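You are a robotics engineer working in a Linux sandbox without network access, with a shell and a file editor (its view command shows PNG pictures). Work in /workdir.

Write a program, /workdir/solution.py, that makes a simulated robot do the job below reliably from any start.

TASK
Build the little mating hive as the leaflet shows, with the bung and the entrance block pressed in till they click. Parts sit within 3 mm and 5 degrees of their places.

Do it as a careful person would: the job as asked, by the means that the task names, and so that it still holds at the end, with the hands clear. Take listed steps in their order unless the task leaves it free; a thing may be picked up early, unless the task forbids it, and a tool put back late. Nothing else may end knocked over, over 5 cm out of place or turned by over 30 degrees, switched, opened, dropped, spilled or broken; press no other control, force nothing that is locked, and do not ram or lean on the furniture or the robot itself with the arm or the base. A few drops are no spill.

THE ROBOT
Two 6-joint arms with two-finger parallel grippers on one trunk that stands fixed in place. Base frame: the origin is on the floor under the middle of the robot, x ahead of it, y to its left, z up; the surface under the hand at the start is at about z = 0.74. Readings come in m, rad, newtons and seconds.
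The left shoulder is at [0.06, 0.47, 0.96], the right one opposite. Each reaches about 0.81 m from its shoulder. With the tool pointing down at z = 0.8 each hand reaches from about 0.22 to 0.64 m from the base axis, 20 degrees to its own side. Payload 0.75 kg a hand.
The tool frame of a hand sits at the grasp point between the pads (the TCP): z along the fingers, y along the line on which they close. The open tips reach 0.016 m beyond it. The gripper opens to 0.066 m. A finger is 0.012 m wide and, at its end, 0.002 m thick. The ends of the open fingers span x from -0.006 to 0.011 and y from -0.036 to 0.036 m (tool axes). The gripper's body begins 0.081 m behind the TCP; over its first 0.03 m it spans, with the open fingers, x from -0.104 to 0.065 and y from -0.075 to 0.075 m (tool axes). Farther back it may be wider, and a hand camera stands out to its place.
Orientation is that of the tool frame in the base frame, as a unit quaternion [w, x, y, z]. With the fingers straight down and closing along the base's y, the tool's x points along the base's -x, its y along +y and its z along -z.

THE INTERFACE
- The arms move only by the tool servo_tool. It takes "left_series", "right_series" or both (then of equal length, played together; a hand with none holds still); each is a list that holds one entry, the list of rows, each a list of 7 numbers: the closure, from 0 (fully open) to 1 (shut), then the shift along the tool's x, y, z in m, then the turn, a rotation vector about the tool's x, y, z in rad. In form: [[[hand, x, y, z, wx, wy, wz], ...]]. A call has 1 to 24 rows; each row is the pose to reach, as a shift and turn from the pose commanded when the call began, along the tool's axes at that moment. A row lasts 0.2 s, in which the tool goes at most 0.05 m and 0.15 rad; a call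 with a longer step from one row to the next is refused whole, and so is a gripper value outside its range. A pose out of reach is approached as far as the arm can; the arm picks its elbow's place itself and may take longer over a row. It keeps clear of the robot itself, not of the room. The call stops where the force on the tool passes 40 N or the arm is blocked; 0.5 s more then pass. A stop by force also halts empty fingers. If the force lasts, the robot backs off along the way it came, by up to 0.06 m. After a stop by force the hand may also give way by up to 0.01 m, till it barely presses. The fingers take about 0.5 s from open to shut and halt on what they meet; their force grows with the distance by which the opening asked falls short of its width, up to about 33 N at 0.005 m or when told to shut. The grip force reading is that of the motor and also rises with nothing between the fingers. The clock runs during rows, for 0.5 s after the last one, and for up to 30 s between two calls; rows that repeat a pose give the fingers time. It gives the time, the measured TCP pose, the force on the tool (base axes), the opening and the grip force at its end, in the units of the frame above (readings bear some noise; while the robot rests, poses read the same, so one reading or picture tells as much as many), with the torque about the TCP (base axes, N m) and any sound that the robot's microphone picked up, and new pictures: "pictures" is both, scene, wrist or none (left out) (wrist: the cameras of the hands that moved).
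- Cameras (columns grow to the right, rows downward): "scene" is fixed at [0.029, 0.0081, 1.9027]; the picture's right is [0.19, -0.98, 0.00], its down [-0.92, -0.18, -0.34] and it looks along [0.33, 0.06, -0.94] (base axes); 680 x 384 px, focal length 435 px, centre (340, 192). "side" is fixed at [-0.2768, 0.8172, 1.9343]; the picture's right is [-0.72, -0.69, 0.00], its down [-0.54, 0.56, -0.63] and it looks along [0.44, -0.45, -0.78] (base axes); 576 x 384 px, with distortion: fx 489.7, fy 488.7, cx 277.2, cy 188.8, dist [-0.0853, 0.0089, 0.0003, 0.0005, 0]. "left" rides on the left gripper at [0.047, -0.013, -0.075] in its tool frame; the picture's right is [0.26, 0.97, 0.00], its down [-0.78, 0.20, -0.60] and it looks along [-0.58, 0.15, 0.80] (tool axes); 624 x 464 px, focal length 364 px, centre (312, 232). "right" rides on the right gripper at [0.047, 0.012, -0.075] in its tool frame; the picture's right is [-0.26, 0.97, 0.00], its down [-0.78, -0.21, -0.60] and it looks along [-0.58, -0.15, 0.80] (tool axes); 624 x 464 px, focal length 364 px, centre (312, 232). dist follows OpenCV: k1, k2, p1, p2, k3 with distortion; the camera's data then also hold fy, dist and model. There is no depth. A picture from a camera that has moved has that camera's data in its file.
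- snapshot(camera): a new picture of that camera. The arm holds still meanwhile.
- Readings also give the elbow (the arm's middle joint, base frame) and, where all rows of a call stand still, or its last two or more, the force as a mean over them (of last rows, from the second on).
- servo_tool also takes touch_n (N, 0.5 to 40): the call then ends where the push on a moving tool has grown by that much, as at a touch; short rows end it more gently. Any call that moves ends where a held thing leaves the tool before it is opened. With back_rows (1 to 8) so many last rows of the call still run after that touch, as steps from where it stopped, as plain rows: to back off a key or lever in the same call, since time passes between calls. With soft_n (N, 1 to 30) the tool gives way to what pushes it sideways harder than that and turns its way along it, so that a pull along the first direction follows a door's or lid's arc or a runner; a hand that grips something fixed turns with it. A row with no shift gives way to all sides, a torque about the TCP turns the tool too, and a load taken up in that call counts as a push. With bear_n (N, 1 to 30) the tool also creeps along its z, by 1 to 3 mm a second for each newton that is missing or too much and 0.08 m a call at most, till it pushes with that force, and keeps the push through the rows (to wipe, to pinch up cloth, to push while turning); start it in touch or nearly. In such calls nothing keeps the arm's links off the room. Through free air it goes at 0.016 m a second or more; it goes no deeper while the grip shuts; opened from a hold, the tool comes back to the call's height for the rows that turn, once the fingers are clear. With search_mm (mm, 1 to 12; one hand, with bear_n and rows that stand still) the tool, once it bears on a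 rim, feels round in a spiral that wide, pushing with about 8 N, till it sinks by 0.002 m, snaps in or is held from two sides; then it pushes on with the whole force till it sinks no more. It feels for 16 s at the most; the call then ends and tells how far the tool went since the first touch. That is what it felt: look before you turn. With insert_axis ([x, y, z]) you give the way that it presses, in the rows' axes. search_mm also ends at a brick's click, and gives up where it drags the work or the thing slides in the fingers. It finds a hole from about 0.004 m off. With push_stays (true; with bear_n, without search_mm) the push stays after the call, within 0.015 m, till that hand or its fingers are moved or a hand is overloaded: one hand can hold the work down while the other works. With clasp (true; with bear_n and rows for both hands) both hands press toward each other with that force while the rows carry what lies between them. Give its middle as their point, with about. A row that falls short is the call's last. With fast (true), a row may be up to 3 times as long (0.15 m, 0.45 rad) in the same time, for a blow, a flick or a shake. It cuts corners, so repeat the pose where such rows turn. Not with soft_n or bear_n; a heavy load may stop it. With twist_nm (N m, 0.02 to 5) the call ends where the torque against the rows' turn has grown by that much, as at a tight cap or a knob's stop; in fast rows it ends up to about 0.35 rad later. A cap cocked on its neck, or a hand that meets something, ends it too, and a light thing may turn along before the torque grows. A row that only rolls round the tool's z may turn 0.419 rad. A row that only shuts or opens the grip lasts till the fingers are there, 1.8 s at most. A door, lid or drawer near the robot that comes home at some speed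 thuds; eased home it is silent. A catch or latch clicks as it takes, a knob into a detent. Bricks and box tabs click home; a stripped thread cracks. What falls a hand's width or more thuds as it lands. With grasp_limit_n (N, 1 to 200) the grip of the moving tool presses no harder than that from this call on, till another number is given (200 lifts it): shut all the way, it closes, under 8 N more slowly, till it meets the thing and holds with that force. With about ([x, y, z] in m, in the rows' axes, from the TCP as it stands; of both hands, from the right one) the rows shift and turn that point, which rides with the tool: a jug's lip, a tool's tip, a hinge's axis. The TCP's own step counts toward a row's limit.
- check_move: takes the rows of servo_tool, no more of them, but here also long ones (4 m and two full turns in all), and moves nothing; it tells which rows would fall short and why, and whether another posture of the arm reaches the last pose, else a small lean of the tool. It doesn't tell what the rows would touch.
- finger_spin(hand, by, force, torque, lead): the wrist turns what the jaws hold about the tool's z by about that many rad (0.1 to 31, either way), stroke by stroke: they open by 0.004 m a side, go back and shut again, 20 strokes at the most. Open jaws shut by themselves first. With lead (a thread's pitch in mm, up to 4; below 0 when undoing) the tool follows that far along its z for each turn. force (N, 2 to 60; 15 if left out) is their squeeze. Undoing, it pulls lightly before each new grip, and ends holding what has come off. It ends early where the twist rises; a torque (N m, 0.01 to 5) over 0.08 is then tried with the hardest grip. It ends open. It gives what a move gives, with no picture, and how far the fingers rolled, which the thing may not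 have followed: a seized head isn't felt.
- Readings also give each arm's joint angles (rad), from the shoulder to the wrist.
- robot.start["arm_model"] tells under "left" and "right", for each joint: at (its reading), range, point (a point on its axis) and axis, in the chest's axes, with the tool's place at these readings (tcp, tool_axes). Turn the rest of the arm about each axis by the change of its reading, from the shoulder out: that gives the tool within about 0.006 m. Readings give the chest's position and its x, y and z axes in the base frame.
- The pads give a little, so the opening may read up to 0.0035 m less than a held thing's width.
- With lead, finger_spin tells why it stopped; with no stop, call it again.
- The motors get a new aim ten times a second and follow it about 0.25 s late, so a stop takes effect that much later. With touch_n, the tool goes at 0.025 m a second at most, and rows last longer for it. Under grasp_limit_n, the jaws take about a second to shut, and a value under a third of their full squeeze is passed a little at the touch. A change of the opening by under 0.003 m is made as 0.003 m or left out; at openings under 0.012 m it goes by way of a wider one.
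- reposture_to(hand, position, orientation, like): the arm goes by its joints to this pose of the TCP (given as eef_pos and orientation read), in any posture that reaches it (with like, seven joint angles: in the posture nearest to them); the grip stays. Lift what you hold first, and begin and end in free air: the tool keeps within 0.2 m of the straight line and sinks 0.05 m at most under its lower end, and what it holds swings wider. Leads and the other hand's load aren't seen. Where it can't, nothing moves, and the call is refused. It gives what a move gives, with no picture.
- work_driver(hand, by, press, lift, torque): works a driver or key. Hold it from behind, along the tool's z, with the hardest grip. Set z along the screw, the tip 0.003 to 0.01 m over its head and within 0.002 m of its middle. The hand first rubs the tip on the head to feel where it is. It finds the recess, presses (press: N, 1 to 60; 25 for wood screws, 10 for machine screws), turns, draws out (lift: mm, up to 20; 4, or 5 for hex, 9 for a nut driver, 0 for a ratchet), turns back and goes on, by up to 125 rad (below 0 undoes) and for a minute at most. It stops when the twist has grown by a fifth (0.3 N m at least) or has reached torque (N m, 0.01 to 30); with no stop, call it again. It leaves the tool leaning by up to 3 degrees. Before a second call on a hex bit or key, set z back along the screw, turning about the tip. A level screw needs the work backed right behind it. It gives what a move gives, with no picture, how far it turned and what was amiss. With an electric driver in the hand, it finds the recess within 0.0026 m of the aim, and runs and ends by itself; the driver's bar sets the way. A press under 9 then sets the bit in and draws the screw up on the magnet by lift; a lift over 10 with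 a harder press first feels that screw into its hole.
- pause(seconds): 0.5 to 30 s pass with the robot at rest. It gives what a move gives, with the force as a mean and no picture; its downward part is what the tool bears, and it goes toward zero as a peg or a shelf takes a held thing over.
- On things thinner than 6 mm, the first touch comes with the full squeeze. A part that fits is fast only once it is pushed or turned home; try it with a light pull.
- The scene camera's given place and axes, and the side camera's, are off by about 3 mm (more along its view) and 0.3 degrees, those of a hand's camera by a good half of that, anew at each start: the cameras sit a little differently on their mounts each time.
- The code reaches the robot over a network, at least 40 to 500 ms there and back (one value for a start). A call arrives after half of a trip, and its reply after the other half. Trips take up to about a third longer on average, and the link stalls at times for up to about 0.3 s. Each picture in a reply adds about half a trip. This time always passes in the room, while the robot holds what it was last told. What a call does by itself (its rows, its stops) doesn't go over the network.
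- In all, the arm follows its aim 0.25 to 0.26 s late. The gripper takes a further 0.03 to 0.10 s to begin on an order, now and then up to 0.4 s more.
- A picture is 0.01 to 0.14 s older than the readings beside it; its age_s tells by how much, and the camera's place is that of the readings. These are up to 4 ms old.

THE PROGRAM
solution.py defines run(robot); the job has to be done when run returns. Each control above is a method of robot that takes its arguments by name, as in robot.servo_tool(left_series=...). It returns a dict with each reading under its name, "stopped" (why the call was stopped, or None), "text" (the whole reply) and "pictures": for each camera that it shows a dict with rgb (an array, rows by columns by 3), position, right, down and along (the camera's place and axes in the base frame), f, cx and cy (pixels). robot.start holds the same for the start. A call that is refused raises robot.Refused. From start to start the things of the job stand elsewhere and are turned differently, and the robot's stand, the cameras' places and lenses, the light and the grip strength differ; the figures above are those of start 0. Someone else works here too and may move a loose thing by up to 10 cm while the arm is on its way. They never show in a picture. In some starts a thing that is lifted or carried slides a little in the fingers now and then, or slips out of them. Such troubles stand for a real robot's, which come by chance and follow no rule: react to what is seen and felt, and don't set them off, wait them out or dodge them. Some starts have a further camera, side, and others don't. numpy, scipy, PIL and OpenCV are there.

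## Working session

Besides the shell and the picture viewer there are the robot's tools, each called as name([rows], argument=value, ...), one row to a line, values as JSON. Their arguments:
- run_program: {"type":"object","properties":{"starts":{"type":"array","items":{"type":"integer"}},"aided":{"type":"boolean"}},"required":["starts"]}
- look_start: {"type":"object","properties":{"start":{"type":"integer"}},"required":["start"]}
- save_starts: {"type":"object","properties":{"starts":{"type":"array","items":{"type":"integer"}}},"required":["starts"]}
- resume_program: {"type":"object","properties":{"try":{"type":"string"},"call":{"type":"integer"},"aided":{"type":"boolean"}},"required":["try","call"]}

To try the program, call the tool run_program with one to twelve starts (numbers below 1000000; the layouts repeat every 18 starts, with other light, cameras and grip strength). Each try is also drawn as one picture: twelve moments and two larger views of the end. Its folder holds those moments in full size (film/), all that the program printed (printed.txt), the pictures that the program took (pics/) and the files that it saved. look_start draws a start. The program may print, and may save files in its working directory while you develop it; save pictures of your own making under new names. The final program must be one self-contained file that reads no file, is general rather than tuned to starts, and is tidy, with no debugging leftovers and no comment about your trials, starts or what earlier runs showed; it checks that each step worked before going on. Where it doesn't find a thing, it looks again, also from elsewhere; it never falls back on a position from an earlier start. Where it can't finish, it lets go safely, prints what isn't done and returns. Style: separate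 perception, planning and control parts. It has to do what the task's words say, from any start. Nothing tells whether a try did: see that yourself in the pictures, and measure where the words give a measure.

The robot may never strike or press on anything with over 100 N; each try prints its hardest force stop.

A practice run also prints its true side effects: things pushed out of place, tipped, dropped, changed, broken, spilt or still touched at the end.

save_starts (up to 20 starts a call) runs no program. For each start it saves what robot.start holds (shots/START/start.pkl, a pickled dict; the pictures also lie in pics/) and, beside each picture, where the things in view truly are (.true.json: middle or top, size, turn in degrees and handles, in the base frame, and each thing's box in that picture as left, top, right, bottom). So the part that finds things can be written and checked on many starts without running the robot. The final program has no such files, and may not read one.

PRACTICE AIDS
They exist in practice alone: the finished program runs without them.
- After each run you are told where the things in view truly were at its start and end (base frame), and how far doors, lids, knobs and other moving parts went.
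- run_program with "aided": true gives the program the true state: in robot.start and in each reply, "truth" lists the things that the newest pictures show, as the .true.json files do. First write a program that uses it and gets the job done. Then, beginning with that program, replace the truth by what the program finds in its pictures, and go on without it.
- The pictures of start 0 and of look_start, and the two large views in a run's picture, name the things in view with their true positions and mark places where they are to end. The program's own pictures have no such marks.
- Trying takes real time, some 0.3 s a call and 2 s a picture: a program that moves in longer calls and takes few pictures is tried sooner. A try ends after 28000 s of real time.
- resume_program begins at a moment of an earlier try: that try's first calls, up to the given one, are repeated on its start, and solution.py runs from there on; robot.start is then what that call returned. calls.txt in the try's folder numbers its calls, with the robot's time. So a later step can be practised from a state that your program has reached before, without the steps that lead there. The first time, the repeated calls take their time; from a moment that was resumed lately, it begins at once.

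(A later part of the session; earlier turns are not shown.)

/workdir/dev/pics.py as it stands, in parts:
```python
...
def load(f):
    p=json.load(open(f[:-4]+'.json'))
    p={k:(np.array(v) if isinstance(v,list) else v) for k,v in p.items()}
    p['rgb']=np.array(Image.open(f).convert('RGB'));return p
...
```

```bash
        """Allows for a held part having moved in the fingers."""
        self.world.doubt(thing, GRIPPED * share, self.world.relative(thing.parent, thing) @ PAD)

    @staticmethod
    def has_slipped(thing):
        return thing.parent.opening < GRIPS[thing.kind].width - 0.0045

    def check_held(self, thing, pictures):
        """Finds how a part sits in the fingers now."""
        world, hand = self.world, thing.parent
        if self.has_slipped(thing):
            raise Trouble(f'the {thing.name} has slipped from the fingers')
        if world.fit([thing], pictures):
            return
        held = world.relative(thing, hand)
        guesses = [PAD @ turn(1, swing) @ inverse(PAD) @ held for swing in (0, -0.15, 0.15, -0.35, 0.35)]
        if not world.search([thing], pictures, hand, guesses, GRIPPED * [3, 1, 3, 1.5, 3, 1.5], inverse(held) @ PAD):
            raise Trouble(f'the {thing.name} is not seen in the fingers')

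    def pick(self, arm, thing, number, tool):
        """Lifts a part clear of its support, in the grip of this number."""
        world, grip = self.world, GRIPS[thing.kind].tools[number]
        self.reach_down(arm, thing, tool)
        rise = 0.03 if thing.parent is None else 0.14 if thing.parent.kind == 'floor' else 0.11
        tipped = not np.allclose(tool, grip)
        self.take_hold(arm, thing, grip, 10 if tipped else 200)
        arm.lift([0, 0, 0.024], 0.015, 0.008)
        if tipped:
            arm.grip(0, grasp_limit_n=200)
        arm.lift(world.pose(thing)[:3, 2] * (rise - 0.024))
        self.check_held(thing, [self.rig.picture(arm.hand.name)])

    def let_go(self, arm, thing, support, at, spread, gap=0.012):
        """Opens the fingers, leaves the thing on its support, and draws back."""
        self.rig.relax([arm])
        arm.grip(GRIPS[thing.kind].width + gap)
        self.world.put(thing, support, at, spread)
        arm.lift(-0.05 * arm.pose[:3, 2], 0.03)

    def set_down(self, arm, thing, at):
        def tool(rise):
            return shift(z=rise) @ at @ self.world.relative(arm.hand, thing)

        arm.travel(arm.solve(tool(0.035)))
        self.check_held(thing, [self.rig.picture(arm.hand.name)])
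        arm.straight(tool(0.008), 0.01)
        arm.straight(tool(-0.003), 0.005, free=False)
        now = self.world.pose(thing)
        self.let_go(arm, thing, None, shift(*now[:2, 3], at[2, 3]) @ turn(2, yaw_of(now)), 0.5 * LYING)

    def pass_on(self, thing):
        """The right hand gives the part that it holds to the left."""
        world, grips = self.world, GRIPS[thing.kind]
        left, right = self.rig.arms.values()
        held = world.relative(right.hand, thing)
        costs, poses = meeting_costs(world, thing, [grips.nearest(held)])
        room = Room(world, right.hand, other_arm=False)
        for _, k, i in cheapest(costs):
            if room.tool_clearance(poses[i] @ held) > 0.025:
                break
        else:
            raise Trouble(f'no place to pass the {thing.name} on')
        self.make_way(left, right, right.solve(poses[i] @ held))
        right.travel(right.solve(poses[i] @ held))
        self.loosen(thing, 0.5)
        self.reach(left, thing, grips.tools[k], grips.opening,
                   lambda: self.check_held(thing, [self.rig.picture(name) for name in HANDS]))
        self.take_hold(left, thing, grips.tools[k])
        self.loosen(thing, 1)
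        right.grip(grips.opening + 0.01)
        right.lift(-0.06 * right.pose[:3, 2], 0.03)

    def make_way(self, arm, mover, posture):
        """Draws an arm back if the other one needs its place."""
        room = Room(self.world, arm.hand)
        room.add_arm(mover.hand, posture, mover.hand.opening)
        for thing in self.world.riders(mover.hand):
            room.add(thing, mover.kin.forward(posture) @ self.world.relative(thing, mover.hand))
        if room.clearance(arm.q)[0] < 0.04:
            arm.travel(READY)

    def get_clear(self, arm):
        """Takes a hand away from whatever it was at, and notes if it has lost its part."""
        world = self.world
        for thing in world.riders(arm.hand):
            arm.grip(0, grasp_limit_n=200)
            if self.has_slipped(thing):
                world.forget(thing)
            else:
                self.loosen(thing, 1)
                foot = apply(world.pose(thing), thing.shape.skin)[:, 2].min()
                return arm.lift([0, 0, max(TABLE + 0.155 - foot, 0.01)], step=0.01)
        arm.grip(arm.hand.opening + 0.01)
        if Room(world, arm.hand).clearance(arm.q)[0] < 0.02:
            arm.lift(-0.05 * arm.pose[:3, 2])


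E
cat > dev/src/64_fitting.py <<'E'
class Fitting:
    """Lowers the part that the left hand holds into its place, while the right hand's camera watches."""

    def __init__(self, job, thing):
        self.world, self.rig, self.lookout, self.handling = job.world, job.rig, job.lookout, job.handling
        self.arm, self.helper, self.floor = job.left, job.right, job.floor
        self.thing, self.gates = thing, GATES[thing.kind]
        places = places_of(thing)
        tools = self.world.pose(self.floor) @ places @ self.world.relative(self.arm.hand, thing)
        self.place = places[effort(self.arm.kin, tools, self.gates[0] + 0.02).argmin()]
        self.foot = shift(z=thing.shape.bounds[2, 0])

    def tool(self, rise=0.0, out=0.0):
        """The tool's pose that has the part this far above its place, and in front of it."""
        return (self.world.pose(self.floor) @ shift(0, -out, rise) @ self.place
                @ self.world.relative(self.arm.hand, self.thing))

    def offset(self):
        """The part's foot against its place: shifts and turns in the part's axes."""
        return to_vector(inverse(self.place @ self.foot) @ self.world.relative(self.thing, self.floor) @ self.foot)

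    def height(self):
        """How far the highest corner of the part's foot is above its place."""
        off = self.offset()
        return off[2] + np.abs(off[4:2:-1]) @ self.thing.shape.bounds[:2, 1]

    def post_watch(self):
        floor, room = self.world.pose(self.floor), Room(self.world, self.helper.hand)
        for rise in (0, self.gates[0] + 0.03):
            room.add_arm(self.arm.hand, self.arm.solve(self.tool(rise)), FULL_OPENING)
            room.add(self.thing, floor @ shift(z=rise) @ self.place)
        target = floor @ shift(z=self.gates[0]) @ self.place @ self.foot
        self.lookout.view(self.helper, target[:3, 3], 0.24, 0.7, room, self.thing.watched_from)
        self.thing.watched_from.append(self.helper.q)

    def look(self, cameras=HANDS):
        pictures = [self.rig.picture(name) for name in cameras]
        before = self.world.pose(self.floor)
        if not self.lookout.confirm(self.floor, pictures):
            raise Trouble('the hive is not seen')
        if np.linalg.norm((self.world.pose(self.floor) - before)[:3, 3]) > 0.03:
            raise Trouble('the hive has moved')
        self.handling.check_held(self.thing, pictures)

    def touched(self):
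        """Allows for what a touch may have done to the part in the fingers and to the hive."""
        self.handling.loosen(self.thing, 0.7)
        self.world.doubt(self.floor, NUDGED)

    def bring_over(self):
        self.post_watch()
        self.arm.travel(self.arm.solve(self.tool(self.gates[0] + 0.03)))
        self.handling.loosen(self.thing, 0.5)
        self.look()

    def offer(self, gate, depth):
        """Lines the part up over a rim and lowers it gently."""
        arm = self.arm
        arm.straight(self.tool(gate + 0.008), 0.008)
        self.look()
        point = self.world.relative(self.thing, arm.hand) @ self.foot
        for rise in (0.006, 0.0045, 0.003):
            arm.settle(self.tool(gate + rise), 0.0004, point, 2)
        arm.straight(self.tool(gate - depth), 0.003, free=False)
        self.touched()
        self.look()

    def pass_gate(self, gate):
        """Offers the part to a rim till the cameras see that it is past, or home if the rim is a low one."""
        for _ in range(7):
            if gate > 0.03:
                self.offer(gate, 0.008)
                if self.height() < gate - 0.002:
                    return
            else:
                self.offer(gate, gate + 0.003)
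                if self.height() < 0.003 and misfit(self.thing, self.world.relative(self.thing, self.floor)) < 0.8:
                    return
        raise Trouble(f'the {self.thing.name} does not go in')

    def insert(self):
        for gate in self.gates:
            self.pass_gate(gate)
        if self.gates[-1] > 0.03:
            self.arm.straight(self.tool(-0.004), 0.008, free=False)
            if self.offset()[2] > 0.004:
                raise Trouble(f'the {self.thing.name} sticks on its way down')

    def release(self):
        """Lets go, and sees where the part and its loose neighbours have come to rest."""
        world, loose = self.world, self.world['feeder']
        self.handling.let_go(self.arm, self.thing, self.floor, self.place, SEATED, 0.007)
        world.doubt(self.floor, 3 * NUDGED)
        if loose.parent is self.floor and self.thing.kind in ('feeder', 'excluder'):
            world.doubt(loose, 3 * NUDGED)
        if not self.lookout.confirm(self.thing, [self.rig.picture(name) for name in HANDS]):
            self.lookout.locate(self.thing, self.arm)

    def fit(self):
        self.bring_over()
        self.insert()
        self.release()


class PressFitting(Fitting):
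    """A push fit: the part is started in its hole and then pressed till it clicks."""

    WAY = None

    def clicked(self):
        return 'snap' in self.rig.heard or 'click' in self.rig.heard

    def backing(self, force):
        """The aims of the arms that take up the push."""
        return {}

    def press(self):
        """Pushes the part ever harder, keeping it straight."""
        arm = self.arm
        point = self.world.relative(self.thing, arm.hand) @ shift(*self.thing.shape.bounds.mean(1))
        axes, goal, trim = self.world.pose(self.floor)[:3, :3], self.tool(), np.zeros(6)
        with contextlib.suppress(Stopped):
            for force in range(3, 34, 3):
                if self.clicked():
                    break
                trimmed = goal @ point @ from_vector(trim) @ inverse(point)
                push = axes @ (force * np.array(self.WAY) - [0, 0, 3])
                self.rig.play({arm: [arm.pushing(trimmed, push, point)] * 3, **self.backing(force)})
                trim[3:] += 0.8 * arm.error(goal)[3:] @ (goal @ point)[:3, :3]
        self.rig.relax([arm, *self.backing(0)])
        self.touched()

    def insert(self):
        self.rig.heard = ''
        for count in range(5):
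            if count == 3 or not self.has_entered():
                self.start_in()
            self.press()
            if self.clicked():
                self.thing.clicked = True
                return
            self.look()
        raise Trouble(f'the {self.thing.name} does not click')

    def release(self):
        self.handling.let_go(self.arm, self.thing, self.floor, self.place, SEATED, 0.007)
        self.world.doubt(self.floor, 4 * NUDGED)
        if not self.lookout.confirm(self.floor, [self.rig.picture(name) for name in HANDS]):
            self.lookout.locate(self.floor, self.arm)


class BungFitting(PressFitting):
    WAY = (0, 0, -1)

    def __init__(self, job, thing):
        super().__init__(job, thing)
        self.in_crown = inverse(PLACES['crown']) @ self.place

    def look(self, cameras=HANDS):
        self.world.doubt(self.world['crown'], 0.5 * NUDGED)
        super().look(cameras)
        self.place = self.world.relative(self.world['crown'], self.floor) @ self.in_crown

    def has_entered(self):
        return self.offset()[2] < self.gates[0] - 0.0005

    def start_in(self):
        if not self.has_entered():
            self.offer(self.gates[0], self.gates[0] + 0.003)


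class BlockFitting(PressFitting):
    """Slides the block into the entrance, while the right hand's fingertips back the hive."""

    WAY = (0, 1, -0.1)
    brace = None

    def set_brace(self):
        world, arm = self.world, self.helper
        tools = world.pose(self.floor) @ mm(y=15) @ BRACES
        gaps = Room(world, arm.hand, opening=0, other_arm=False).tool_clearance(tools)
        costs = effort(arm.kin, world.pose(self.floor) @ BRACES) + BRACE_COSTS + tightness(gaps, 0.004, 0.012)
        if not np.isfinite(costs.min()):
            raise Trouble('the right hand cannot back the hive')

        def brace(out):
            return world.pose(self.floor) @ mm(y=out) @ BRACES[costs.argmin()]

        arm.prepare(0)
        arm.travel(arm.solve(brace(35)))
        if not self.lookout.confirm(self.floor, [self.rig.picture('right')]):
            raise Trouble('the hive is not seen')
        arm.straight(brace(10), 0.01)
        arm.settle(brace(6), 0.001, TIP, 2)
        arm.straight(brace(0), 0.004, free=False)
        self.brace = BRACES[costs.argmin()]

    def backing(self, force):
        floor = self.world.pose(self.floor)
        return {self.helper: [self.helper.pushing(floor @ self.brace, -0.8 * force * floor[:3, 1], TIP)] * 3}

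    def look(self, cameras=('left',)):
        super().look(cameras)
        wall = self.world.relative(self.world['front wall'], self.floor)
        self.place = shift(x=wall[0, 3]) @ PLACES['block']

    def bring_over(self):
        self.arm.travel(self.arm.solve(self.tool(0.025, 0.035)))
        self.set_brace()
        self.handling.loosen(self.thing, 0.5)
        self.look()

    def has_entered(self):
        return self.offset()[1] > -0.0055

    def start_in(self):
        arm = self.arm
        for _ in range(6):
            if self.has_entered():
                arm.straight(self.tool(0, 0.012), 0.004, free=False)
            arm.straight(self.tool(0.005, 0.015), 0.008)
            self.look()
            for rise, out in ((0.003, 0.013), (0.001, 0.012)):
                arm.settle(self.tool(rise, out), 0.0004, self.world.relative(self.thing, arm.hand), 2)
            arm.straight(self.tool(0, 0.001), 0.003, free=False)
            if self.has_entered():
                return
            self.touched()
        raise Trouble('the block does not go in')

    def insert(self):
        try:
            super().insert()
        except Trouble:
            self.arm.straight(self.tool(0.002, 0.025), 0.005, free=False)
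            raise
        finally:
            self.helper.lift(self.world.pose(self.floor)[:3, 1] * 0.04, 0.01)


E
cat > dev/src/66_job.py <<'E'
class Job:
    """Goes through the leaflet. Each step starts from what is known, so it can be taken up again."""

    PASSED_ON = ('excluder', 'frame', 'roof')
    TRIES = 6

    def __init__(self, robot):
        self.world = World()
        self.rig = Rig(robot, self.world)
        self.left, self.right = self.rig.arms.values()
        self.lookout = Lookout(self.rig)
        self.handling = Handling(self.rig, self.lookout)
        self.floor = self.world['floor']
        self.plan, self.station_cost = Floorplan(self.world), 0.0

    def is_done(self, thing):
        if thing.kind in ('block', 'bung'):
            return thing.clicked and thing.parent is self.floor
        return thing.parent is self.floor and misfit(thing, self.world.relative(thing, self.floor)) < 1

    def to_do(self):
        return [self.world[name] for name in PLACES if not self.is_done(self.world[name])]

    def park_part(self, thing, way):
        """Sets a part down out of the floor's way, where the left hand can take it as it needs to."""
        arm = self.rig.arms[plan_parking(self.world, thing, way)[0].name]
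        self.lookout.clear_for(arm)
        self.lookout.locate(thing, arm)
        hand, number, tool, at = plan_parking(self.world, thing, way)
        if hand is arm.hand:
            self.handling.pick(arm, thing, number, tool)
            self.handling.set_down(arm, thing, at)

    def put_back(self):
        """Sets down whatever the hands hold."""
        for arm in self.rig.arms.values():
            for thing in self.world.riders(arm.hand):
                self.handling.set_down(arm, thing, plan_setting_down(self.world, thing))

    def drag(self, way):
        """Draws the floor some way over the table, by one of its posts."""
        world, arm, floor = self.world, self.left, self.floor
        self.lookout.clear_for(arm)
        tool, poses = plan_stroke(world, way)
        self.handling.reach_down(arm, floor, tool)
        self.handling.shut_on(arm, floor)
        start, held = world.pose(floor), world.relative(floor, arm.hand)
        corners = np.r_[start[None], poses] @ inverse(held)
        with contextlib.suppress(Stopped):
            arm.follow(arm.solve(np.concatenate([line(a, b) for a, b in zip(corners, corners[1:])])), 0.008, False, 3)
        at = arm.pose @ held
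        at = on_table(*at[:2, 3], yaw_of(at))
        self.handling.let_go(arm, floor, None, at, LYING, FULL_OPENING)
        self.lookout.view(arm, at[:3, 3] + [0, 0, 0.06], 0.28)
        post = shift(*(tool @ PAD)[:2, 3])
        lag = np.sign(wrap(yaw_of(start) - yaw_of(at))) * np.radians([4, 12, -4, 20, 28, -12])
        guesses = at @ post @ turn(2, lag) @ inverse(post)
        if not world.search(self.lookout.group(floor), [self.rig.picture('left')], None, guesses, LYING, post):
            self.lookout.locate(floor, arm)

    def bring_floor(self):
        """Clears the way and draws the floor to its station."""
        world = self.world
        self.put_back()
        for name in self.plan.MOVABLE:
            if world[name].local is None:
                self.lookout.find_fallen(world[name])
        self.lookout.clear_for(self.left)
        self.lookout.locate(self.floor, self.left)
        for _ in range(16):
            self.lookout.glance()
            way, gain = self.plan.plan()
            arrived = gain < 0.45
            if arrived:
                way = world.pose(self.floor)[None]
            in_way = [thing for thing in self.plan.movable() if is_in_way(world, thing, way, 0 if arrived else 0.014)
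                      or not arrived and is_awkward(world, thing, way[-1])]
            if in_way:
                self.park_part(in_way[0], way)
            elif arrived:
                break
            else:
                self.drag(way)
        self.station_cost = self.plan.work_cost(world.pose(self.floor))

    def take(self, thing):
        """Picks a part up: with the left hand if it can take it as its place asks, or else with the right."""
        world, station = self.world, self.world.pose(self.floor)
        for _ in range(3):
            if thing.parent is None and thing.kind not in self.PASSED_ON and is_awkward(world, thing, station):
                self.park_part(thing, station[None])
        arm = self.right if thing.kind in self.PASSED_ON and is_awkward(world, thing, station) else self.left
        self.lookout.locate(thing, arm)
        costs, tools = picking_costs(world, arm.hand, thing)
        if arm is self.left:
            costs = costs + fitting_costs(arm.kin, thing, station)
        else:
            costs = costs + meeting_costs(world, thing, slice(None))[0].min((1, 2)) + 0.3 * GRIPS[thing.kind].costs
        if not np.isfinite(costs.min()):
            raise Trouble(f'the {thing.name} cannot be reached')
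        self.handling.pick(arm, thing, costs.argmin(), tools[costs.argmin()])

    def build(self, thing):
        """Gets a part from wherever it is into its place."""
        world = self.world
        if thing.local is None:
            self.lookout.find_fallen(thing)
        if self.is_done(thing):
            return
        if not isinstance(thing.parent, Hand):
            self.lookout.glance()
            is_open = world['crown'].parent is not self.floor
            if is_open and self.plan.work_cost(world.pose(self.floor)) > self.station_cost + 2:
                self.bring_floor()
            self.take(thing)
        if thing.parent is self.right.hand:
            self.handling.pass_on(thing)
        fitting = {'block': BlockFitting, 'bung': BungFitting}.get(thing.kind, Fitting)(self, thing)
        if thing.clicked:
            fitting.release()
        else:
            fitting.fit()
        if not self.is_done(thing):
            raise Trouble(f'the {thing.name} is not in its place')

    def recover(self, thoroughly):
        """Gets the hands clear after trouble and, if asked, looks over the whole table again."""
        for arm in sorted(self.rig.arms.values(), key=lambda arm: len(self.world.riders(arm.hand))):
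            if not any(thing.clicked for thing in self.world.riders(arm.hand)):
                with contextlib.suppress(Trouble):
                    self.handling.get_clear(arm)
        if thoroughly and self.floor.local is not None:
            with contextlib.suppress(Trouble):
                self.lookout.park()
                self.lookout.glance()
                self.lookout.locate(self.floor)

    def attempt(self, step, *arguments):
        for count in range(self.TRIES):
            try:
                return step(*arguments)
            except Trouble as trouble:
                print(f'{trouble}.')
                self.recover(thoroughly=count % 2 == 1)
        raise Trouble('it has been tried often enough')

    def work(self):
        self.attempt(self.lookout.first_survey)
        self.attempt(self.bring_floor)
        for _ in range(len(LEAFLET) + 3):
            if self.to_do():
                self.attempt(self.build, self.to_do()[0])

    def finish(self):
        """Leaves the hands empty and clear, and tells how the job stands."""
        for step in (self.put_back, self.lookout.park):
            with contextlib.suppress(Trouble):
                step()
        left_over = ', '.join(thing.name for thing in self.to_do())
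        print(f'Not done: {left_over}.' if left_over else 'The hive is built.')


def run(robot):
    job = Job(robot)
    try:
        job.work()
    except Trouble as trouble:
        print(f'Stopping: {trouble}.')
    job.finish()
E
python - <<'E'
def sub(p,*pairs):
    p='/workdir/dev/src/'+p; s=open(p).read()
    for a,b in zip(pairs[::2],pairs[1::2]):
        assert s.count(a)==1,(p,a,s.count(a)); s=s.replace(a,b)
    open(p,'w').write(s)
sub('10_geometry.py','import functools','import contextlib\nimport functools')
sub('20_models.py',"(-109.5, 109.5, -9.4, 9.4, 28.7, 46, 'red')","(-109.5, 109.5, -11, 11, 28.7, 46, 'red')",
 "mm(78.5, 0, 15.8)","mm(78, 0, 15.8)","mm(0, 0, 120))","mm(0, 0, 122))","mm(78, 0, 116.3)","mm(78, 0, 116.5)",
 "(-17.7, 17.7, -41.7, 41.7, 30, 80, None),\n                     (-17, 17, -3, 3, 30, 96, 'green')","(-17.7, 17.7, -41.7, 41.7, 3, 80, None),\n                     (-17, 17, -3, 3, 3, 96, 'green')")
sub('30_perception.py',"""        self.parent = self.local = None
""","""        self.parent = self.local = self.last_seen = None
        self.clicked, self.watched_from = False, []
""","    ACCEPT = 0.7\n","",
"""    def correction(self, hand, x=None):""","""    @staticmethod
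    def base(thing):
        \"\"\"The thing that carries a thing, or the thing itself.\"\"\"
        return thing.parent if isinstance(thing.parent, Thing) else thing

    def correction(self, hand, x=None):""",
"""    def doubt(self, thing, spread""","""    def forget(self, thing):
        if thing.local is not None and self.base(thing).local is not None:
            thing.last_seen = self.pose(thing)
        thing.parent = thing.local = None

    def doubt(self, thing, spread""",
"""and returns the share of them that match, or 0.""","""and returns how much speaks for the fit, or 0.""",
"""        takes up the best one if it matches well, and if the first thing, with its riders, does too.
        \"\"\"
        self.report = 'unseen'
""","""        takes up the best one if it is plausible and matches well.
        \"\"\"
""",
"""        first = weight * np.array([t is things[0] or t in self.riders(things[0]) for t in things])[number]
        match = min(hits @ weight / weight.sum(), hits @ first / (first.sum() + 0.5) + 0.05)
        self.report = f'{match:.2f} chi {best @ best:.0f}/{len(best)} ' + ' '.join(
            f'{(hits * weight)[number == k].sum() / weight[number == k].sum():.2f}x{(number == k).sum()}' for k in np.unique(number))
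        if match < self.ACCEPT or best @ best > 25 + 3 * len(best):
            return 0.0
""","""        if not self._convinces(things, best, hits, weight, number):
            return 0.0
""",
"""@ spread.T
        return match
""","""@ spread.T
        return (2 * hits - 1) @ weight

    def _convinces(self, things, step, hits, weight, number):
        \"\"\"Whether a fit lays enough of all the edges, and of the first thing's, on edges in the pictures.\"\"\"
        def share(members):
            part = weight * np.array([thing in members for thing in things])[number]
            return hits @ part / (part.sum() + 0.3)

        shares = share(things), max(share(things[:1]), share(things[:1] + self.riders(things[0])))
        return min(shares) > 0.62 and max(shares) > 0.69 and step @ step < 25 + 3 * len(step)
""",
"""            if match > 0.88:
                break
""","",
"""    def spread(self, body, frame, point=np.eye(4)):
        \"\"\"How unsure the pose of a frame on one body is against another, in that frame's axes.\"\"\"
        motion = adjoint(inverse(self.pose(body) @ point)) @ (self._motion(body, self.x) - self._motion(frame, self.x))
        return np.sqrt(np.abs(np.diag(motion @ self.P @ motion.T)))

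""","")
sub('35_survey.py',"""        rows, columns = len(self.xs) - 2 * self.BORDER, len(self.ys) - 2 * self.BORDER
        places = np.stack(np.broadcast_arrays(self.xs[:, None], self.ys, TABLE), -1)[self.inner]
        barred = np.where(allowed(places), 0, -9).astype('f4')
""","""        places = np.stack(np.broadcast_arrays(self.xs[:, None], self.ys, TABLE), -1)[self.inner]
        free = allowed(places)
        if not free.any():
            return -np.inf, None
        left, top, columns, rows = cv2.boundingRect(free.astype('u1'))
        window = np.s_[top:top + rows, left:left + columns]
        places, barred = places[window], np.where(free[window], 0, -9).astype('f4')
""","""/ self.CELL).astype(int) + self.BORDER
""","""/ self.CELL).astype(int) + corner
""","""        best = (-np.inf, None)
""","""        best, corner = (-np.inf, None), np.add((top, left), self.BORDER)
""","""                best = score.max(), on_table(*places[a, b][score.argmax(), :2], yaw)""",
"""                best = score.max(), on_table(*places[a, b][score.argmax(), :2], yaw) @ template.rest""",
"""        group = [(thing.shape, np.eye(4))]
        group += [(rider.shape, world.relative(rider, thing)) for rider in world.riders(thing)]
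""","""        self.rest = shift(z=-thing.shape.bounds[2, 0])
        group = [(part.shape, self.rest @ world.relative(part, thing)) for part in [thing] + world.riders(thing)]
""")
sub('40_planning.py',"""        frames = hand.kin.frames(q)
        link = np.array([[(-0.045, 0.045), (-0.05, 0.05), (-0.03, 0.33)]])
        self.obstacles += [(inverse(frames[1]), link + [[(0, 0.05), (0, 0), (0, 0)]]),
                           (inverse(frames[3]), link), (inverse(frames[6]), gripper_boxes(opening))]
""","""        self.obstacles += arm_boxes(hand, q, opening)
""","""class Room:""","""def arm_boxes(hand, q, opening):
    \"\"\"An arm as obstacles: each is the way from the base into a frame, and boxes in that frame.\"\"\"
    frames = hand.kin.frames(q)
    link = np.array([[(-0.045, 0.045), (-0.05, 0.05), (-0.03, 0.33)]])
    return [(inverse(frames[1]), link + [[(0, 0.05), (0, 0), (0, 0)]]),
            (inverse(frames[3]), link), (inverse(frames[6]), gripper_boxes(opening))]


class Room:""")
sub('45_plans.py',"""    @functools.cached_property
""","""    def nearest(self, tool):
        \"\"\"The number of the grip that is most like a tool pose.\"\"\"
        return np.linalg.norm(((self.tools - tool) @ PAD)[:, :3] * [0.03, 0.03, 0.03, 1], axis=(1, 2)).argmin()

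    @functools.cached_property
""","for y in (-43, -12, 0, 12, 43)]","for y in (-43, -26, -12, 0, 12, 26, 43)]","('roof', 19,","('roof', 22,","'roof': [0.02]","'roof': [0.018]","'bung': [0.0075]","'bung': [0.0073]",
"""def effort(kin""","""def misfit(thing, at):
    \"\"\"How far a pose on the floor is from a part's place, as a share of what is accepted.\"\"\"
    middle = shift(*thing.shape.bounds.mean(1))
    offsets = [to_vector(inverse(place @ middle) @ at @ middle) for place in places_of(thing)]
    return min(max(np.linalg.norm(off[:3]) / 0.0026, np.linalg.norm(off[3:]) / 0.07) for off in offsets)


def effort(kin""",
"""    points = apply(PLACES[name] @ grips.tools, skin(gripper_boxes(grips.width + 0.006), 0.012))
    gaps = [box_distance(apply(inverse(place), points), SHAPES[kind].bulk).min(1)
""","""    boxes = gripper_boxes(grips.width + 0.007)
    points = apply(PLACES[name] @ grips.tools, np.r_[skin(boxes, 0.015), skin(boxes[np.r_[0:3, 6:9]], 0.004)])
    gaps = [box_distance(apply(inverse(place), points), SHAPES[kind].bulk).min(1) - 0.004 * (kind == 'feeder')
""",
"""        self.movable = {'crown': 0.9, 'feeder': 0.3, 'block': 0.3, 'bung': 0.3}
""","","""    BASE = SHAPES['floor'].bulk[:2]
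""","""    MOVABLE = {'crown': 0.9, 'feeder': 0.3, 'block': 0.3, 'bung': 0.3}
    BASE = SHAPES['floor'].bulk[:2]
""","""    def work_cost(self, floors):""","""    def movable(self):
        return [self.world[name] for name in self.MOVABLE if self.world[name] in self.world.lying()]

    def work_cost(self, floors):""","('floor', *self.movable)","('floor', *self.MOVABLE)",
"""        for name, cost in self.movable.items():
            in_way = GapMap([(world.pose(world[name]), world[name].shape.bulk)]).gap(floors, base) < 0.018
            passing, staying = passing + cost / 6 * in_way, staying + cost * in_way
""","""        for thing in self.movable():
            in_way = GapMap([(world.pose(thing), thing.shape.bulk)]).gap(floors, base) < 0.018
            passing = passing + self.MOVABLE[thing.name] / 6 * in_way
            staying = staying + self.MOVABLE[thing.name] * in_way
""",
"""    x, y, yaw = np.meshgrid(np.arange(0.22, 0.62, 0.02), np.arange(-0.2, 0.72, 0.02),
                            np.radians(np.arange(0, 360 / ALIKE.get(thing.kind, 1), 30)))
    poses, points = on_table(x, y, yaw).reshape(-1, 4, 4), footprint(thing.shape.bulk, 0.04)
    gap = GapMap([(world.pose(other), other.shape.bulk)
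                  for other in world.lying() if other is not thing]).gap(poses, points)
    cost = 0.4 * tightness(gap, 0.018, 0.05) + np.linalg.norm(poses[:, :2, 3] - world.pose(thing)[:2, 3], axis=1)
    unfit = np.inf if hand is left else 4
    cost += np.minimum(0.5 * tightness(Floorplan.swept(way, thing).gap(poses, points), 0.025, 0.05), unfit)
    xs, ys, _ = apply(poses, points).T
    keep = np.isfinite(cost) & (xs.min(0) > world.front_edge + 0.015) & (ys.max(0) < world.left_edge - 0.02)
    poses, cost = poses[keep], cost[keep]
""","""    poses, cost = free_places(world, thing, ALIKE.get(thing.kind, 1))
    unfit = np.inf if hand is left else 4
    gap = Floorplan.swept(way, thing).gap(poses, footprint(thing.shape.bulk, 0.04))
    cost += np.minimum(0.5 * tightness(gap, 0.025, 0.05), unfit)
    poses, cost = poses[np.isfinite(cost)], cost[np.isfinite(cost)]
""",
"""def plan_parking(""","""def free_places(world, thing, alike=1):
    \"\"\"The poses on the table where there is room for a part, and what setting it there costs.\"\"\"
    x, y, yaw = np.meshgrid(np.arange(0.22, 0.62, 0.02), np.arange(-0.3, 0.72, 0.02),
                            np.radians(np.arange(0, 360 / alike, 30)))
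    poses = on_table(x, y, yaw).reshape(-1, 4, 4) @ shift(z=-thing.shape.bounds[2, 0])
    points = footprint(thing.shape.bulk, 0.04)
    gap = GapMap([(world.pose(other), other.shape.bulk)
                  for other in world.lying() if other is not thing]).gap(poses, points)
    cost = 0.4 * tightness(gap, 0.018, 0.05) + np.linalg.norm(poses[:, :2, 3] - world.pose(thing)[:2, 3], axis=1)
    xs, ys, _ = apply(poses, points).T
    keep = np.isfinite(cost) & (xs.min(0) > world.front_edge + 0.015) & (ys.max(0) < world.left_edge - 0.02)
    return poses[keep], cost[keep]


def plan_setting_down(world, thing):
    \"\"\"The nearest free place on the table for a part that is in a hand.\"\"\"
    hand, (poses, cost) = thing.parent, free_places(world, thing)
    tools, room = poses @ world.relative(hand, thing), Room(world, hand)
    for k, in cheapest(cost + effort(hand.kin, tools, 0.035), 300):
        if room.tool_clearance(shift(z=0.02) @ tools[k]) > 0.012:
            return poses[k]
    raise Trouble(f'no free place for the {thing.name}')


def plan_parking(""",
"""def needs_parking(world, thing, way, margin=0.014):
    \"\"\"Whether a part lies in the floor's way, or where the left hand couldn't take it as it needs to.\"\"\"
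    left = world.hands['left']
    if Floorplan.swept(way, thing).gap(world.pose(thing), footprint(thing.shape.bulk)) < margin:
        return True
    fitting = fitting_costs(left.kin, thing, way[-1])
    return not (picking_costs(world, left, thing, way[-1])[0] + fitting).min() < fitting.min() + 3
""","""def is_in_way(world, thing, way, margin):
    return Floorplan.swept(way, thing).gap(world.pose(thing), footprint(thing.shape.bulk)) < margin


def is_awkward(world, thing, station):
    \"\"\"Whether a part is where the left hand can't well take it as its place asks.\"\"\"
    left = world.hands['left']
    fitting = fitting_costs(left.kin, thing, station)
    picking = picking_costs(world, left, thing, station if thing.parent is None else None)[0]
    return not (picking + fitting).min() < fitting.min() + 3
""")
sub('50_control.py',"""            reply = self.robot.servo_tool(**series, **options)
""","""            try:
                reply = self.robot.servo_tool(**series, **options)
            except self.robot.Refused as refusal:
                raise Trouble(f'the robot has refused a move: {refusal}') from refusal
""")
E
cat > dev/hooks.py <<'E'
# ---------------------------------------------------------------- dev hooks
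import sys, types, pickle, io, base64, traceback, time, zlib
np.set_printoptions(suppress=True, linewidth=200, precision=1)
_m = types.ModuleType('sol'); sys.modules['sol'] = _m
for _k, _v in list(globals().items()):
    if isinstance(_v, type) and _v.__module__ == World.__module__ and _k != 'World': _v.__module__ = 'sol'; setattr(_m, _k, _v)
World.__module__ = 'sol'; _m.World = World
D = types.SimpleNamespace(n=0, t=0, log=open('log.txt', 'w'), rec=[], job=None, depth=0, report='', quiet=False)
def log(*a): print('%d %.0fs' % (D.n, D.t), ' ' * D.depth, *a, file=D.log, flush=True)
class Spy:
    def __init__(s, robot): s.r = robot; s.start = robot.start; s.Refused = robot.Refused
    def __getattr__(s, name):
        def call(**k):
            D.n += 1
            r = getattr(s.r, name)(**k); D.t = r.get('time', D.t)
            if name != 'snapshot':
                rec = {a: b for a, b in r.items() if a not in ('pictures', 'truth', 'text')}; rec['n'] = D.n; rec['opts'] = {a: b for a, b in k.items() if 'series' not in a}
                rec['moved'] = [h for h in HANDS if h + '_series' in k]; D.rec.append(rec)
                extra = [l for l in r['text'].split('\n') if not l.startswith(('time', 'left_', 'right_', 'chest', 'truth'))]
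                extra = [l for l in extra if l.strip() and 'joints allow' not in l]
                if r['stopped'] or extra: log('!!', extra, *[(h, r[h + '_eef_pos'], r[h + '_ft_force'], r[h + '_width']) for h in rec['moved'] if r['stopped']])
            return r
        return call
_play = Rig.play
def play(s, aims, **o):
    try: _play(s, aims, **o)
    finally:
        for h, a in s.arms.items(): D.rec[-1][h + '_aim'] = a.aim.copy(); D.rec[-1][h + '_q'] = a.hand.q.copy(); D.rec[-1][h + '_side'] = a.side.copy(); D.rec[-1][h + '_lag'] = a.lag.copy()
Rig.play = play
def overlay(w, pic, things):
    im = np.clip(pic.rgb * 1.2, 0, 255).astype('u1'); C = w.camera(pic)
    for t in things:
        m, h, o = w.outline(t, pic, w.x)
        for a, b in zip(pic.project(C, m - h * .6)[0], pic.project(C, m + h * .6)[0]): cv2.line(im, tuple((a * 16).astype(int)), tuple((b * 16).astype(int)), (0, 255, 255), 1, cv2.LINE_AA, 4)
    return im[..., ::-1]
_picture = Rig.picture
def picture(s, camera, data=None):
    p = _picture(s, camera, data); p.n = D.n; return p
Rig.picture = picture
_conv = World._convinces
def conv(w, things, step, hits, weight, number):
    D.report = f'{hits @ weight / weight.sum():.2f} chi {step @ step:.0f}/{len(step)} ' + ' '.join(f'{things[k].name[:2]}{(hits * weight)[number == k].sum() / weight[number == k].sum():.2f}x{(number == k).sum()}' for k in np.unique(number) if (number == k).sum() > 15 or k == 0)
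    return _conv(w, things, step, hits, weight, number)
World._convinces = conv
_fit = World.fit
def fit(w, things, pictures):
    D.report = 'unseen'; m = _fit(w, things, pictures)
    log(('s-' if D.quiet else '') + ('fit' if m else 'FAIL'), things[0].name, [p.n for p in pictures], D.report, '=%.0f' % m if D.quiet else '')
    for p in pictures:
        if not D.quiet and (m or getattr(p, 'drawn', 0) == 0):
            p.drawn = 1; cv2.imwrite('o%04d.jpg' % p.n, overlay(w, p, w.known()), [1, 85])
            if not m and p is pictures[0]: open('w%04d.pkl' % p.n, 'wb').write(dumps(w))
    return m
World.fit = fit
_search = World.search
def search(w, things, pictures, *a, **k):
    D.quiet = True
    try: m = _search(w, things, pictures, *a, **k)
    finally: D.quiet = False
    for p in pictures:
        if m: cv2.imwrite('o%04d.jpg' % p.n, overlay(w, p, w.known()), [1, 85])
    return m
World.search = search
def where(T): return '%.0f %.0f %.0f' % (*T[:2, 3] * 1e3, np.degrees(yaw_of(T))) if T is not None else None
_detect = Lookout.detect
def detect(s, survey, thing, around=None):
    r = _detect(s, survey, thing, around); d = around is not None and r[1] is not None and np.linalg.norm((r[1] - around)[:2, 3]) * 1e3
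    D.dets = getattr(D, 'dets', []) + ['%s %.2f %s' % (thing.name, r[0], '~%.0f/%.0f' % (d, np.degrees(wrap(yaw_of(r[1]) - yaw_of(around)))) if d and d < 15 else '@' + str(where(r[1])))]
    if not getattr(D, 'batch', 0): log('det', *D.dets); D.dets = []
    return r
Lookout.detect = detect
_glance = Lookout.glance
def glance(s):
    D.batch = 1; old = {t: s.world.pose(t) for t in s.world.lying()}
    try: _glance(s)
    finally: D.batch = 0; log('glance', ', '.join(getattr(D, 'dets', []))); D.dets = []
    for t, T in old.items():
        if not np.allclose(T, s.world.pose(t)): log('!! MOVED', t.name, where(T), '->', where(s.world.pose(t)))
Lookout.glance = glance
def traced(cls, *names):
    for name in names:
        def wrap_(f, name=name):
            def g(s, *a, **k):
                log(name, *[getattr(x, 'name', None) or x.hand.name for x in a if isinstance(x, (Thing, Arm))], *[x for x in a if isinstance(x, (str, float))]); D.depth += 1
                try: return f(s, *a, **k)
                except Trouble as e:
                    if not getattr(e, 'told', 0): e.told = 1; log('TROUBLE in', name, e)
                    raise
                finally: D.depth -= 1
            return g
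        setattr(cls, name, wrap_(getattr(cls, name)))
traced(Handling, 'pick', 'set_down', 'pass_on'); traced(Job, 'park_part', 'drag', 'build', 'recover', 'bring_floor'); traced(Lookout, 'sight', 'hunt', 'find_fallen')
_close = Handling.take_hold
def take_hold(s, arm, thing, grip, *a):
    e = to_vector(inverse(grip @ PAD) @ s.world.relative(arm.hand, thing) @ PAD) * 1e3
    try: _close(s, arm, thing, grip, *a)
    finally: log('close err', e, 'lean %.0f' % np.degrees(np.arccos(-grip[2, 2])), 'pad', (grip @ PAD)[:3, 3] * 1e3, 'q', (arm.q * 100).round().astype(int), 'width %.1f' % (arm.hand.opening * 1e3))
Handling.take_hold = take_hold
_held = Handling.check_held
def check_held(s, thing, pictures):
    a = s.world.relative(thing, thing.parent); _held(s, thing, pictures); b = s.world.relative(thing, thing.parent)
    v = to_vector(inverse(PAD) @ b @ inverse(a) @ PAD) * 1e3
    if max(np.linalg.norm(v[:3]), np.linalg.norm(v[3:]) / 20) > 1: log('held moved', v, 'w %.1f' % (thing.parent.opening * 1e3))
Handling.check_held = check_held
_look = Fitting.look
def look(s, *a, **k):
    r = _look(s, *a, **k); log('offset', s.offset() * 1e3); return r
Fitting.look = look
class Pk(pickle.Pickler):
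    def persistent_id(s, o):
        if isinstance(o, Spy): return 'robot'
        if isinstance(o, Floorplan): return 'plan'
        if isinstance(o, Shape): return next(k for k, v in SHAPES.items() if v is o)
def dumps(o): b = io.BytesIO(); Pk(b).dump(o); return zlib.compress(b.getvalue())
def loads(b, robot=None):
    u = pickle.Unpickler(io.BytesIO(zlib.decompress(b))); u.persistent_load = lambda k: robot if k == 'robot' else None if k == 'plan' else SHAPES[k]; return u.load()
def checkpoint(tag):
    open('ck%04d.pkl' % D.n, 'wb').write(dumps((D.n, D.job, tag))); log('CHECKPOINT', tag)
    pickle.dump(D.rec, open('rec.pkl', 'wb'))
_build = Job.build
def build(s, thing):
    checkpoint(thing.name); _build(s, thing)
    w = s.world; log('DONE', thing.name, to_vector(inverse(PLACES[thing.name]) @ w.relative(thing, s.floor))[:3] * 1e3, 'misfit %.2f' % misfit(thing, w.relative(thing, s.floor)), 'hive', where(w.pose(s.floor)),
        *(['feeder', w.relative(w['feeder'], s.floor)[:3, 3] * 1e3] if thing.name in ('excluder', 'frame 4') else []))
Job.build = build
_bring = Job.bring_floor
def bring(s): checkpoint('floor'); _bring(s); log('STATION', where(s.world.pose(s.floor)), '%.1f' % s.station_cost)
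Job.bring_floor = bring
_recover = Job.recover
def recover(s, thoroughly): checkpoint('recover'); _recover(s, thoroughly)
Job.recover = recover
_press = PressFitting.press
def press(s):
    n = len(D.rec); _press(s); R = s.world.pose(s.floor)[:3, :3]
    log('press', ' | '.join('%s %s%s' % ((np.array(c['left_eef_pos']) - D.rec[n - 1]['left_eef_pos']) @ R @ s.WAY * 1e3 // .1 / 10, np.round([c['left_ft_force'] @ R @ s.WAY, c['right_ft_force'] @ R @ s.WAY]).astype(int), c.get('heard') or '') for c in D.rec[n:]))
PressFitting.press = press
traced(Fitting, 'offer', 'release'); traced(BlockFitting, 'set_brace', 'start_in')
RESUME = None
_run = run
def run(robot):
    spy = Spy(robot)
    try:
        if RESUME:
            D.n, job, tag = loads(base64.b64decode(RESUME), spy); D.job = job; job.rig.read(robot.start); job.plan = Floorplan(job.world)
            for t in job.world.things.values():
                for k, v in vars(Thing(t.name, t.kind, t.states)).items(): vars(t).setdefault(k, v)
            try:
                if tag == 'recover': job.recover(False)
                if not job.station_cost: job.attempt(job.bring_floor)
                for _ in range(17):
                    if job.to_do() and job.to_do()[0].name != STOP: job.attempt(job.build, job.to_do()[0])
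            except Trouble as e: print('Stopping', e)
            job.finish()
        else:
            init = Job.__init__
            def grab(s, r): init(s, r); D.job = s
            Job.__init__ = grab; _run(spy)
    except Exception: log('CRASH', traceback.format_exc()); print(D.n, traceback.format_exc()[-400:])
    log('END cpu %.0f' % time.process_time(), [t.name for t in D.job.to_do()]); checkpoint('end')
STOP = None
E
cat > dev/mk.sh <<'E'
#!/bin/bash
# usage: dev/mk.sh [runs/X/ckNNNN.pkl [STOP name]]  -> solution.py with hooks
cd /workdir; dev/build.sh dev/hooks.py
if [ -n "$1" ]; then echo "RESUME = '$(base64 -w0 $1)'" >> solution.py; fi
if [ -n "$2" ]; then echo "STOP = '$2'" >> solution.py; fi
python -m py_compile solution.py
E
dev/mk.sh; python -m pyflakes dev/sol.py 2>/dev/null; cd dev; python - <<'E'
import time;t=time.time()
from sol import *
print('import',time.time()-t)
for n in PLACES:
    t=time.time();c=crowding_costs(n);g=GRIPS[LEAFLET[list(PLACES).index(n)][1]]
    ok=sorted({(round(float(c[k]),1),int(np.abs((g.tools[k]@PAD)[:2,3]).max()*1e3+.5),int(np.degrees(np.arccos(-g.tools[k][2,2]))+.5)) for k in np.nonzero(np.isfinite(c))[0]})
    print(n,len(c),np.isfinite(c).sum(),ok[:7],'%.1f'%(time.time()-t))
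t=time.time();GRIPS['frame'].pair_costs;print(time.time()-t)
E
```

```text
import 1.1851215362548828
back wall 14 12 [(0.0, 4, 0), (0.0, 4, 10), (0.1, 4, 20), (0.2, 4, 20), (0.2, 4, 30), (0.4, 4, 30)] 0.0
left wall 14 10 [(0.0, 0, 0), (0.0, 0, 8), (0.1, 0, 16), (0.5, 0, 16)] 0.0
right wall 14 10 [(0.0, 0, 0), (0.0, 0, 8), (0.1, 0, 16), (0.5, 0, 16)] 0.0
front wall 14 12 [(0.0, 4, 0), (0.0, 4, 10), (0.1, 4, 20), (0.2, 4, 20), (0.2, 4, 30), (0.4, 4, 30)] 0.0
block 22 4 [(0.6, 9, 32), (0.7, 9, 32), (0.8, 9, 40), (0.9, 9, 40)] 0.1
feeder 10 10 [(0.0, 0, 0), (0.0, 0, 8), (0.1, 0, 16), (0.3, 0, 16)] 0.0
excluder 150 4 [(1.3, 26, 0)] 0.5
frame 1 150 22 [(0.0, 0, 0), (0.3, 0, 11), (0.4, 0, 11), (0.4, 12, 0), (0.7, 12, 11), (0.8, 12, 11), (0.9, 12, 11)] 0.5
frame 2 150 45 [(0.0, 0, 0), (0.0, 0, 11), (0.1, 0, 11), (0.4, 12, 0), (0.4, 12, 11), (0.5, 12, 11), (0.6, 0, 22)] 0.6
frame 3 150 45 [(0.0, 0, 0), (0.0, 0, 11), (0.1, 0, 11), (0.4, 12, 0), (0.4, 12, 11), (0.5, 12, 11), (0.6, 0, 22)] 0.6
frame 4 150 0 [] 0.8
crown 14 14 [(0.0, 0, 0), (0.0, 0, 10), (0.1, 0, 20), (0.2, 0, 30)] 0.1
bung 60 36 [(0.3, 0, 0), (0.4, 0, 10)] 0.3
roof 124 124 [(0.0, 0, 0), (0.0, 0, 10), (0.1, 0, 20), (0.2, 0, 30), (0.4, 0, 40), (0.6, 15, 0), (0.6, 15, 10)] 0.6
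0.8609321117401123
```

```bash
cd /workdir/dev && python - <<'E'
import pickle,numpy as np
np.set_printoptions(suppress=True,precision=1,linewidth=200)
rec=pickle.load(open('/workdir/runs/020_start1/rec.pkl','rb'))
for c in rec:
    if 311<=c['n']<=324 or 374<=c['n']<=384: print(c['n'],c['moved'],np.array(c['left_eef_pos'])*1e3,c['left_ft_force'],'%.1f'%(c['left_width']*1e3),'|',np.array(c['right_eef_pos'])*1e3,c['right_ft_force'],'%.1f'%(c['right_width']*1e3))
E
grep -n "close err\|held moved\|pass_on" /workdir/runs/020_start1/log.txt | grep -A5 pass_on | cut -c1-120 | head -36
```

```text
311 ['right'] [ 226.1  451.9 1093.9] [8.4, 1.1, 3.9] 13.2 | [289.3 -16.  989.8] [-9.2, -13.2, -2.4] 10.8
312 ['left'] [ 306.2   58.9 1027.5] [-10.8, 14.8, -6.6] 26.0 | [290.7 -15.  990.9] [-6.7, -9.9, -0.2] 10.8
315 ['left'] [ 310.    61.8 1034.6] [13.2, -16.4, 4.9] 26.0 | [291.  -14.8 991.2] [-6.0, -9.0, 0.2] 10.8
318 ['left'] [ 308.5   58.  1020. ] [2.7, -1.9, 7.7] 26.0 | [290.8 -14.6 991.5] [-5.8, -7.5, 1.2] 10.8
319 ['left'] [ 307.    56.6 1020.1] [-12.8, 15.8, -7.3] 26.0 | [290.9 -14.4 991.6] [-6.0, -7.3, 0.2] 10.8
320 ['left'] [302.7  45.7 993.4] [3.2, -2.3, 7.4] 26.0 | [291.1 -14.3 991.7] [-5.0, -7.0, 0.5] 10.8
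321 ['left'] [303.6  45.6 990.7] [5.1, -3.0, 7.3] 10.8 | [290.6 -13.9 990.2] [-4.0, -6.5, -0.7] 10.8
322 ['right'] [302.7  45.4 990.3] [2.7, -3.3, 5.1] 10.8 | [290.2 -14.4 989.7] [-3.2, -3.0, -2.8] 35.8
323 ['right'] [302.6  45.6 989.8] [2.7, -2.1, 4.3] 10.8 | [ 280.6  -53.3 1036.1] [8.0, 14.0, 1.6] 35.8
324 ['right'] [302.1  45.7 989.1] [0.8, -1.0, 2.4] 10.8 | [287.7 -80.1 986. ] [-0.3, 1.3, 4.8] 65.8
376 ['left'] [ 298.1   51.6 1020.7] [3.7, -2.8, 8.6] 29.8 | [295.9 -16.9 985.1] [0.5, 1.4, 3.8] 15.1
377 ['left'] [297.9  44.1 989.5] [3.0, -2.4, 7.0] 29.8 | [295.9 -17.1 984.7] [0.6, 0.6, 4.3] 15.1
378 ['left'] [297.   43.8 988.8] [-10.2, 17.8, -6.2] 29.8 | [295.8 -17.  984.5] [0.2, 0.4, 4.4] 15.1
379 ['left'] [297.1  44.  989. ] [-9.8, 15.9, 0.1] 15.1 | [295.6 -16.9 984.4] [-0.6, -0.5, 2.9] 15.1
380 ['right'] [296.8  43.6 989.1] [-9.5, 14.4, -0.8] 15.1 | [296.1 -17.8 983.5] [0.8, 0.8, 3.3] 40.0
381 ['right'] [296.9  43.3 989.3] [-8.0, 13.6, -0.6] 15.1 | [ 296.6  -57.1 1027.4] [10.4, 15.0, 1.2] 40.0
382 ['right'] [297.2  42.7 989.4] [-6.5, 10.6, -0.1] 15.1 | [399.9 -30.9 975.7] [-14.8, -11.4, 0.4] 65.9
383 ['right'] [297.2  42.4 989.4] [-6.0, 7.8, -0.3] 15.1 | [434.   99.1 940.2] [-13.9, -16.6, 4.4] 65.9
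384 ['left'] [460.4 220.9 975.7] [-17.7, 8.5, -3.0] 15.1 | [434.2  99.8 940.6] [-10.6, -11.7, 4.2] 65.9
70:307 483s   pass_on excluder
72:314 501s    held moved [-0.3 -0.  -0.2  3.3  3.9  3. ] w 10.8
74:317 502s    held moved [-0.3 -0.  -0.2 -0.  -0.3 -1.2] w 10.8
75:320 506s    close err [-0.6  0.7  0.9 -0.9 -0.5 -0.1] lean 22 q [ 90  30 144  37 118 209]
79:327 516s   held moved [ 1.  -0.1 -3.6 -0.7 -4.2  2.4] w 10.8
84:330 519s    held moved [-0.   0.   0.2  0.1  1.  -0.1] w 10.8
--
112:366 568s   pass_on frame 1
114:372 585s    held moved [ 0.  -0.   0.6  1.8 20.8  7.9] w 15.1
116:375 587s    held moved [-0.  -0.   0.  -0.2  2.9  1.2] w 15.1
117:378 591s    close err [-0.8 -0.8  0.2  1.  -3.6 -5.2] lean 11 q [ 99  33 138  16 125 251]
121:386 606s   held moved [  2.1  -0.   -1.8  -0.7 -37.3   3.3] w 15.1
126:389 609s    held moved [-0.1  0.  -0.  -0.1  0.2 -1.1] w 15.1
--
155:428 659s   pass_on frame 2
157:434 675s    held moved [ 0.1  0.1  0.2 -1.4 12.2  1.1] w 15.1
158:436 679s    close err [-0.5 -0.  -0.9  5.5  5.2 -3.5] lean 11 q [100  33 136  15 126 253]
162:444 696s   held moved [  3.7  -0.2  -3.5 -10.2 -13.8   2.1] w 15.1
167:447 699s    held moved [-0.2  0.   0.1 -0.4  2.5 -1.1] w 15.1
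171:456 707s    held moved [-0.3  0.1  0.8  4.5 -9.4 -2. ] w 15.1
--
204:501 763s   pass_on frame 3
206:506 775s    held moved [ 0.2  0.1  0.   2.2 16.9  2.7] w 15.1
208:509 777s    held moved [ 0.1  0.  -0.3  0.4 -3.7  0.6] w 15.1
209:511 780s    close err [-0.8  1.6 -0.6 -4.3 -2.8  2.4] lean 11 q [100  33 134  14 130 253]
213:519 796s   held moved [  1.8  -0.3  -3.    1.  -26.2   8.9] w 15.1
218:522 799s    held moved [ 0.2  0.   0.2 -0.7 -1.  -0.2] w 15.1
--
246:561 853s   pass_on frame 4
248:566 867s    held moved [0.  0.1 0.2 3.3 4.1 3. ] w 15.1
250:569 869s    held moved [ 0.   0.  -0.1  0.4  2.5  0.8] w 15.1
251:571 873s    close err [ 0.8 -0.9  0.5  0.7  1.1  1.2] lean 11 q [102  33 130  10 132 257]
255:579 890s   held moved [  1.1   0.2  -3.6   0.8 -19.1  -4.9] w 15.1
260:582 893s    held moved [ 0.  -0.   0.2  0.3 -0.7  1.1] w 15.1
```

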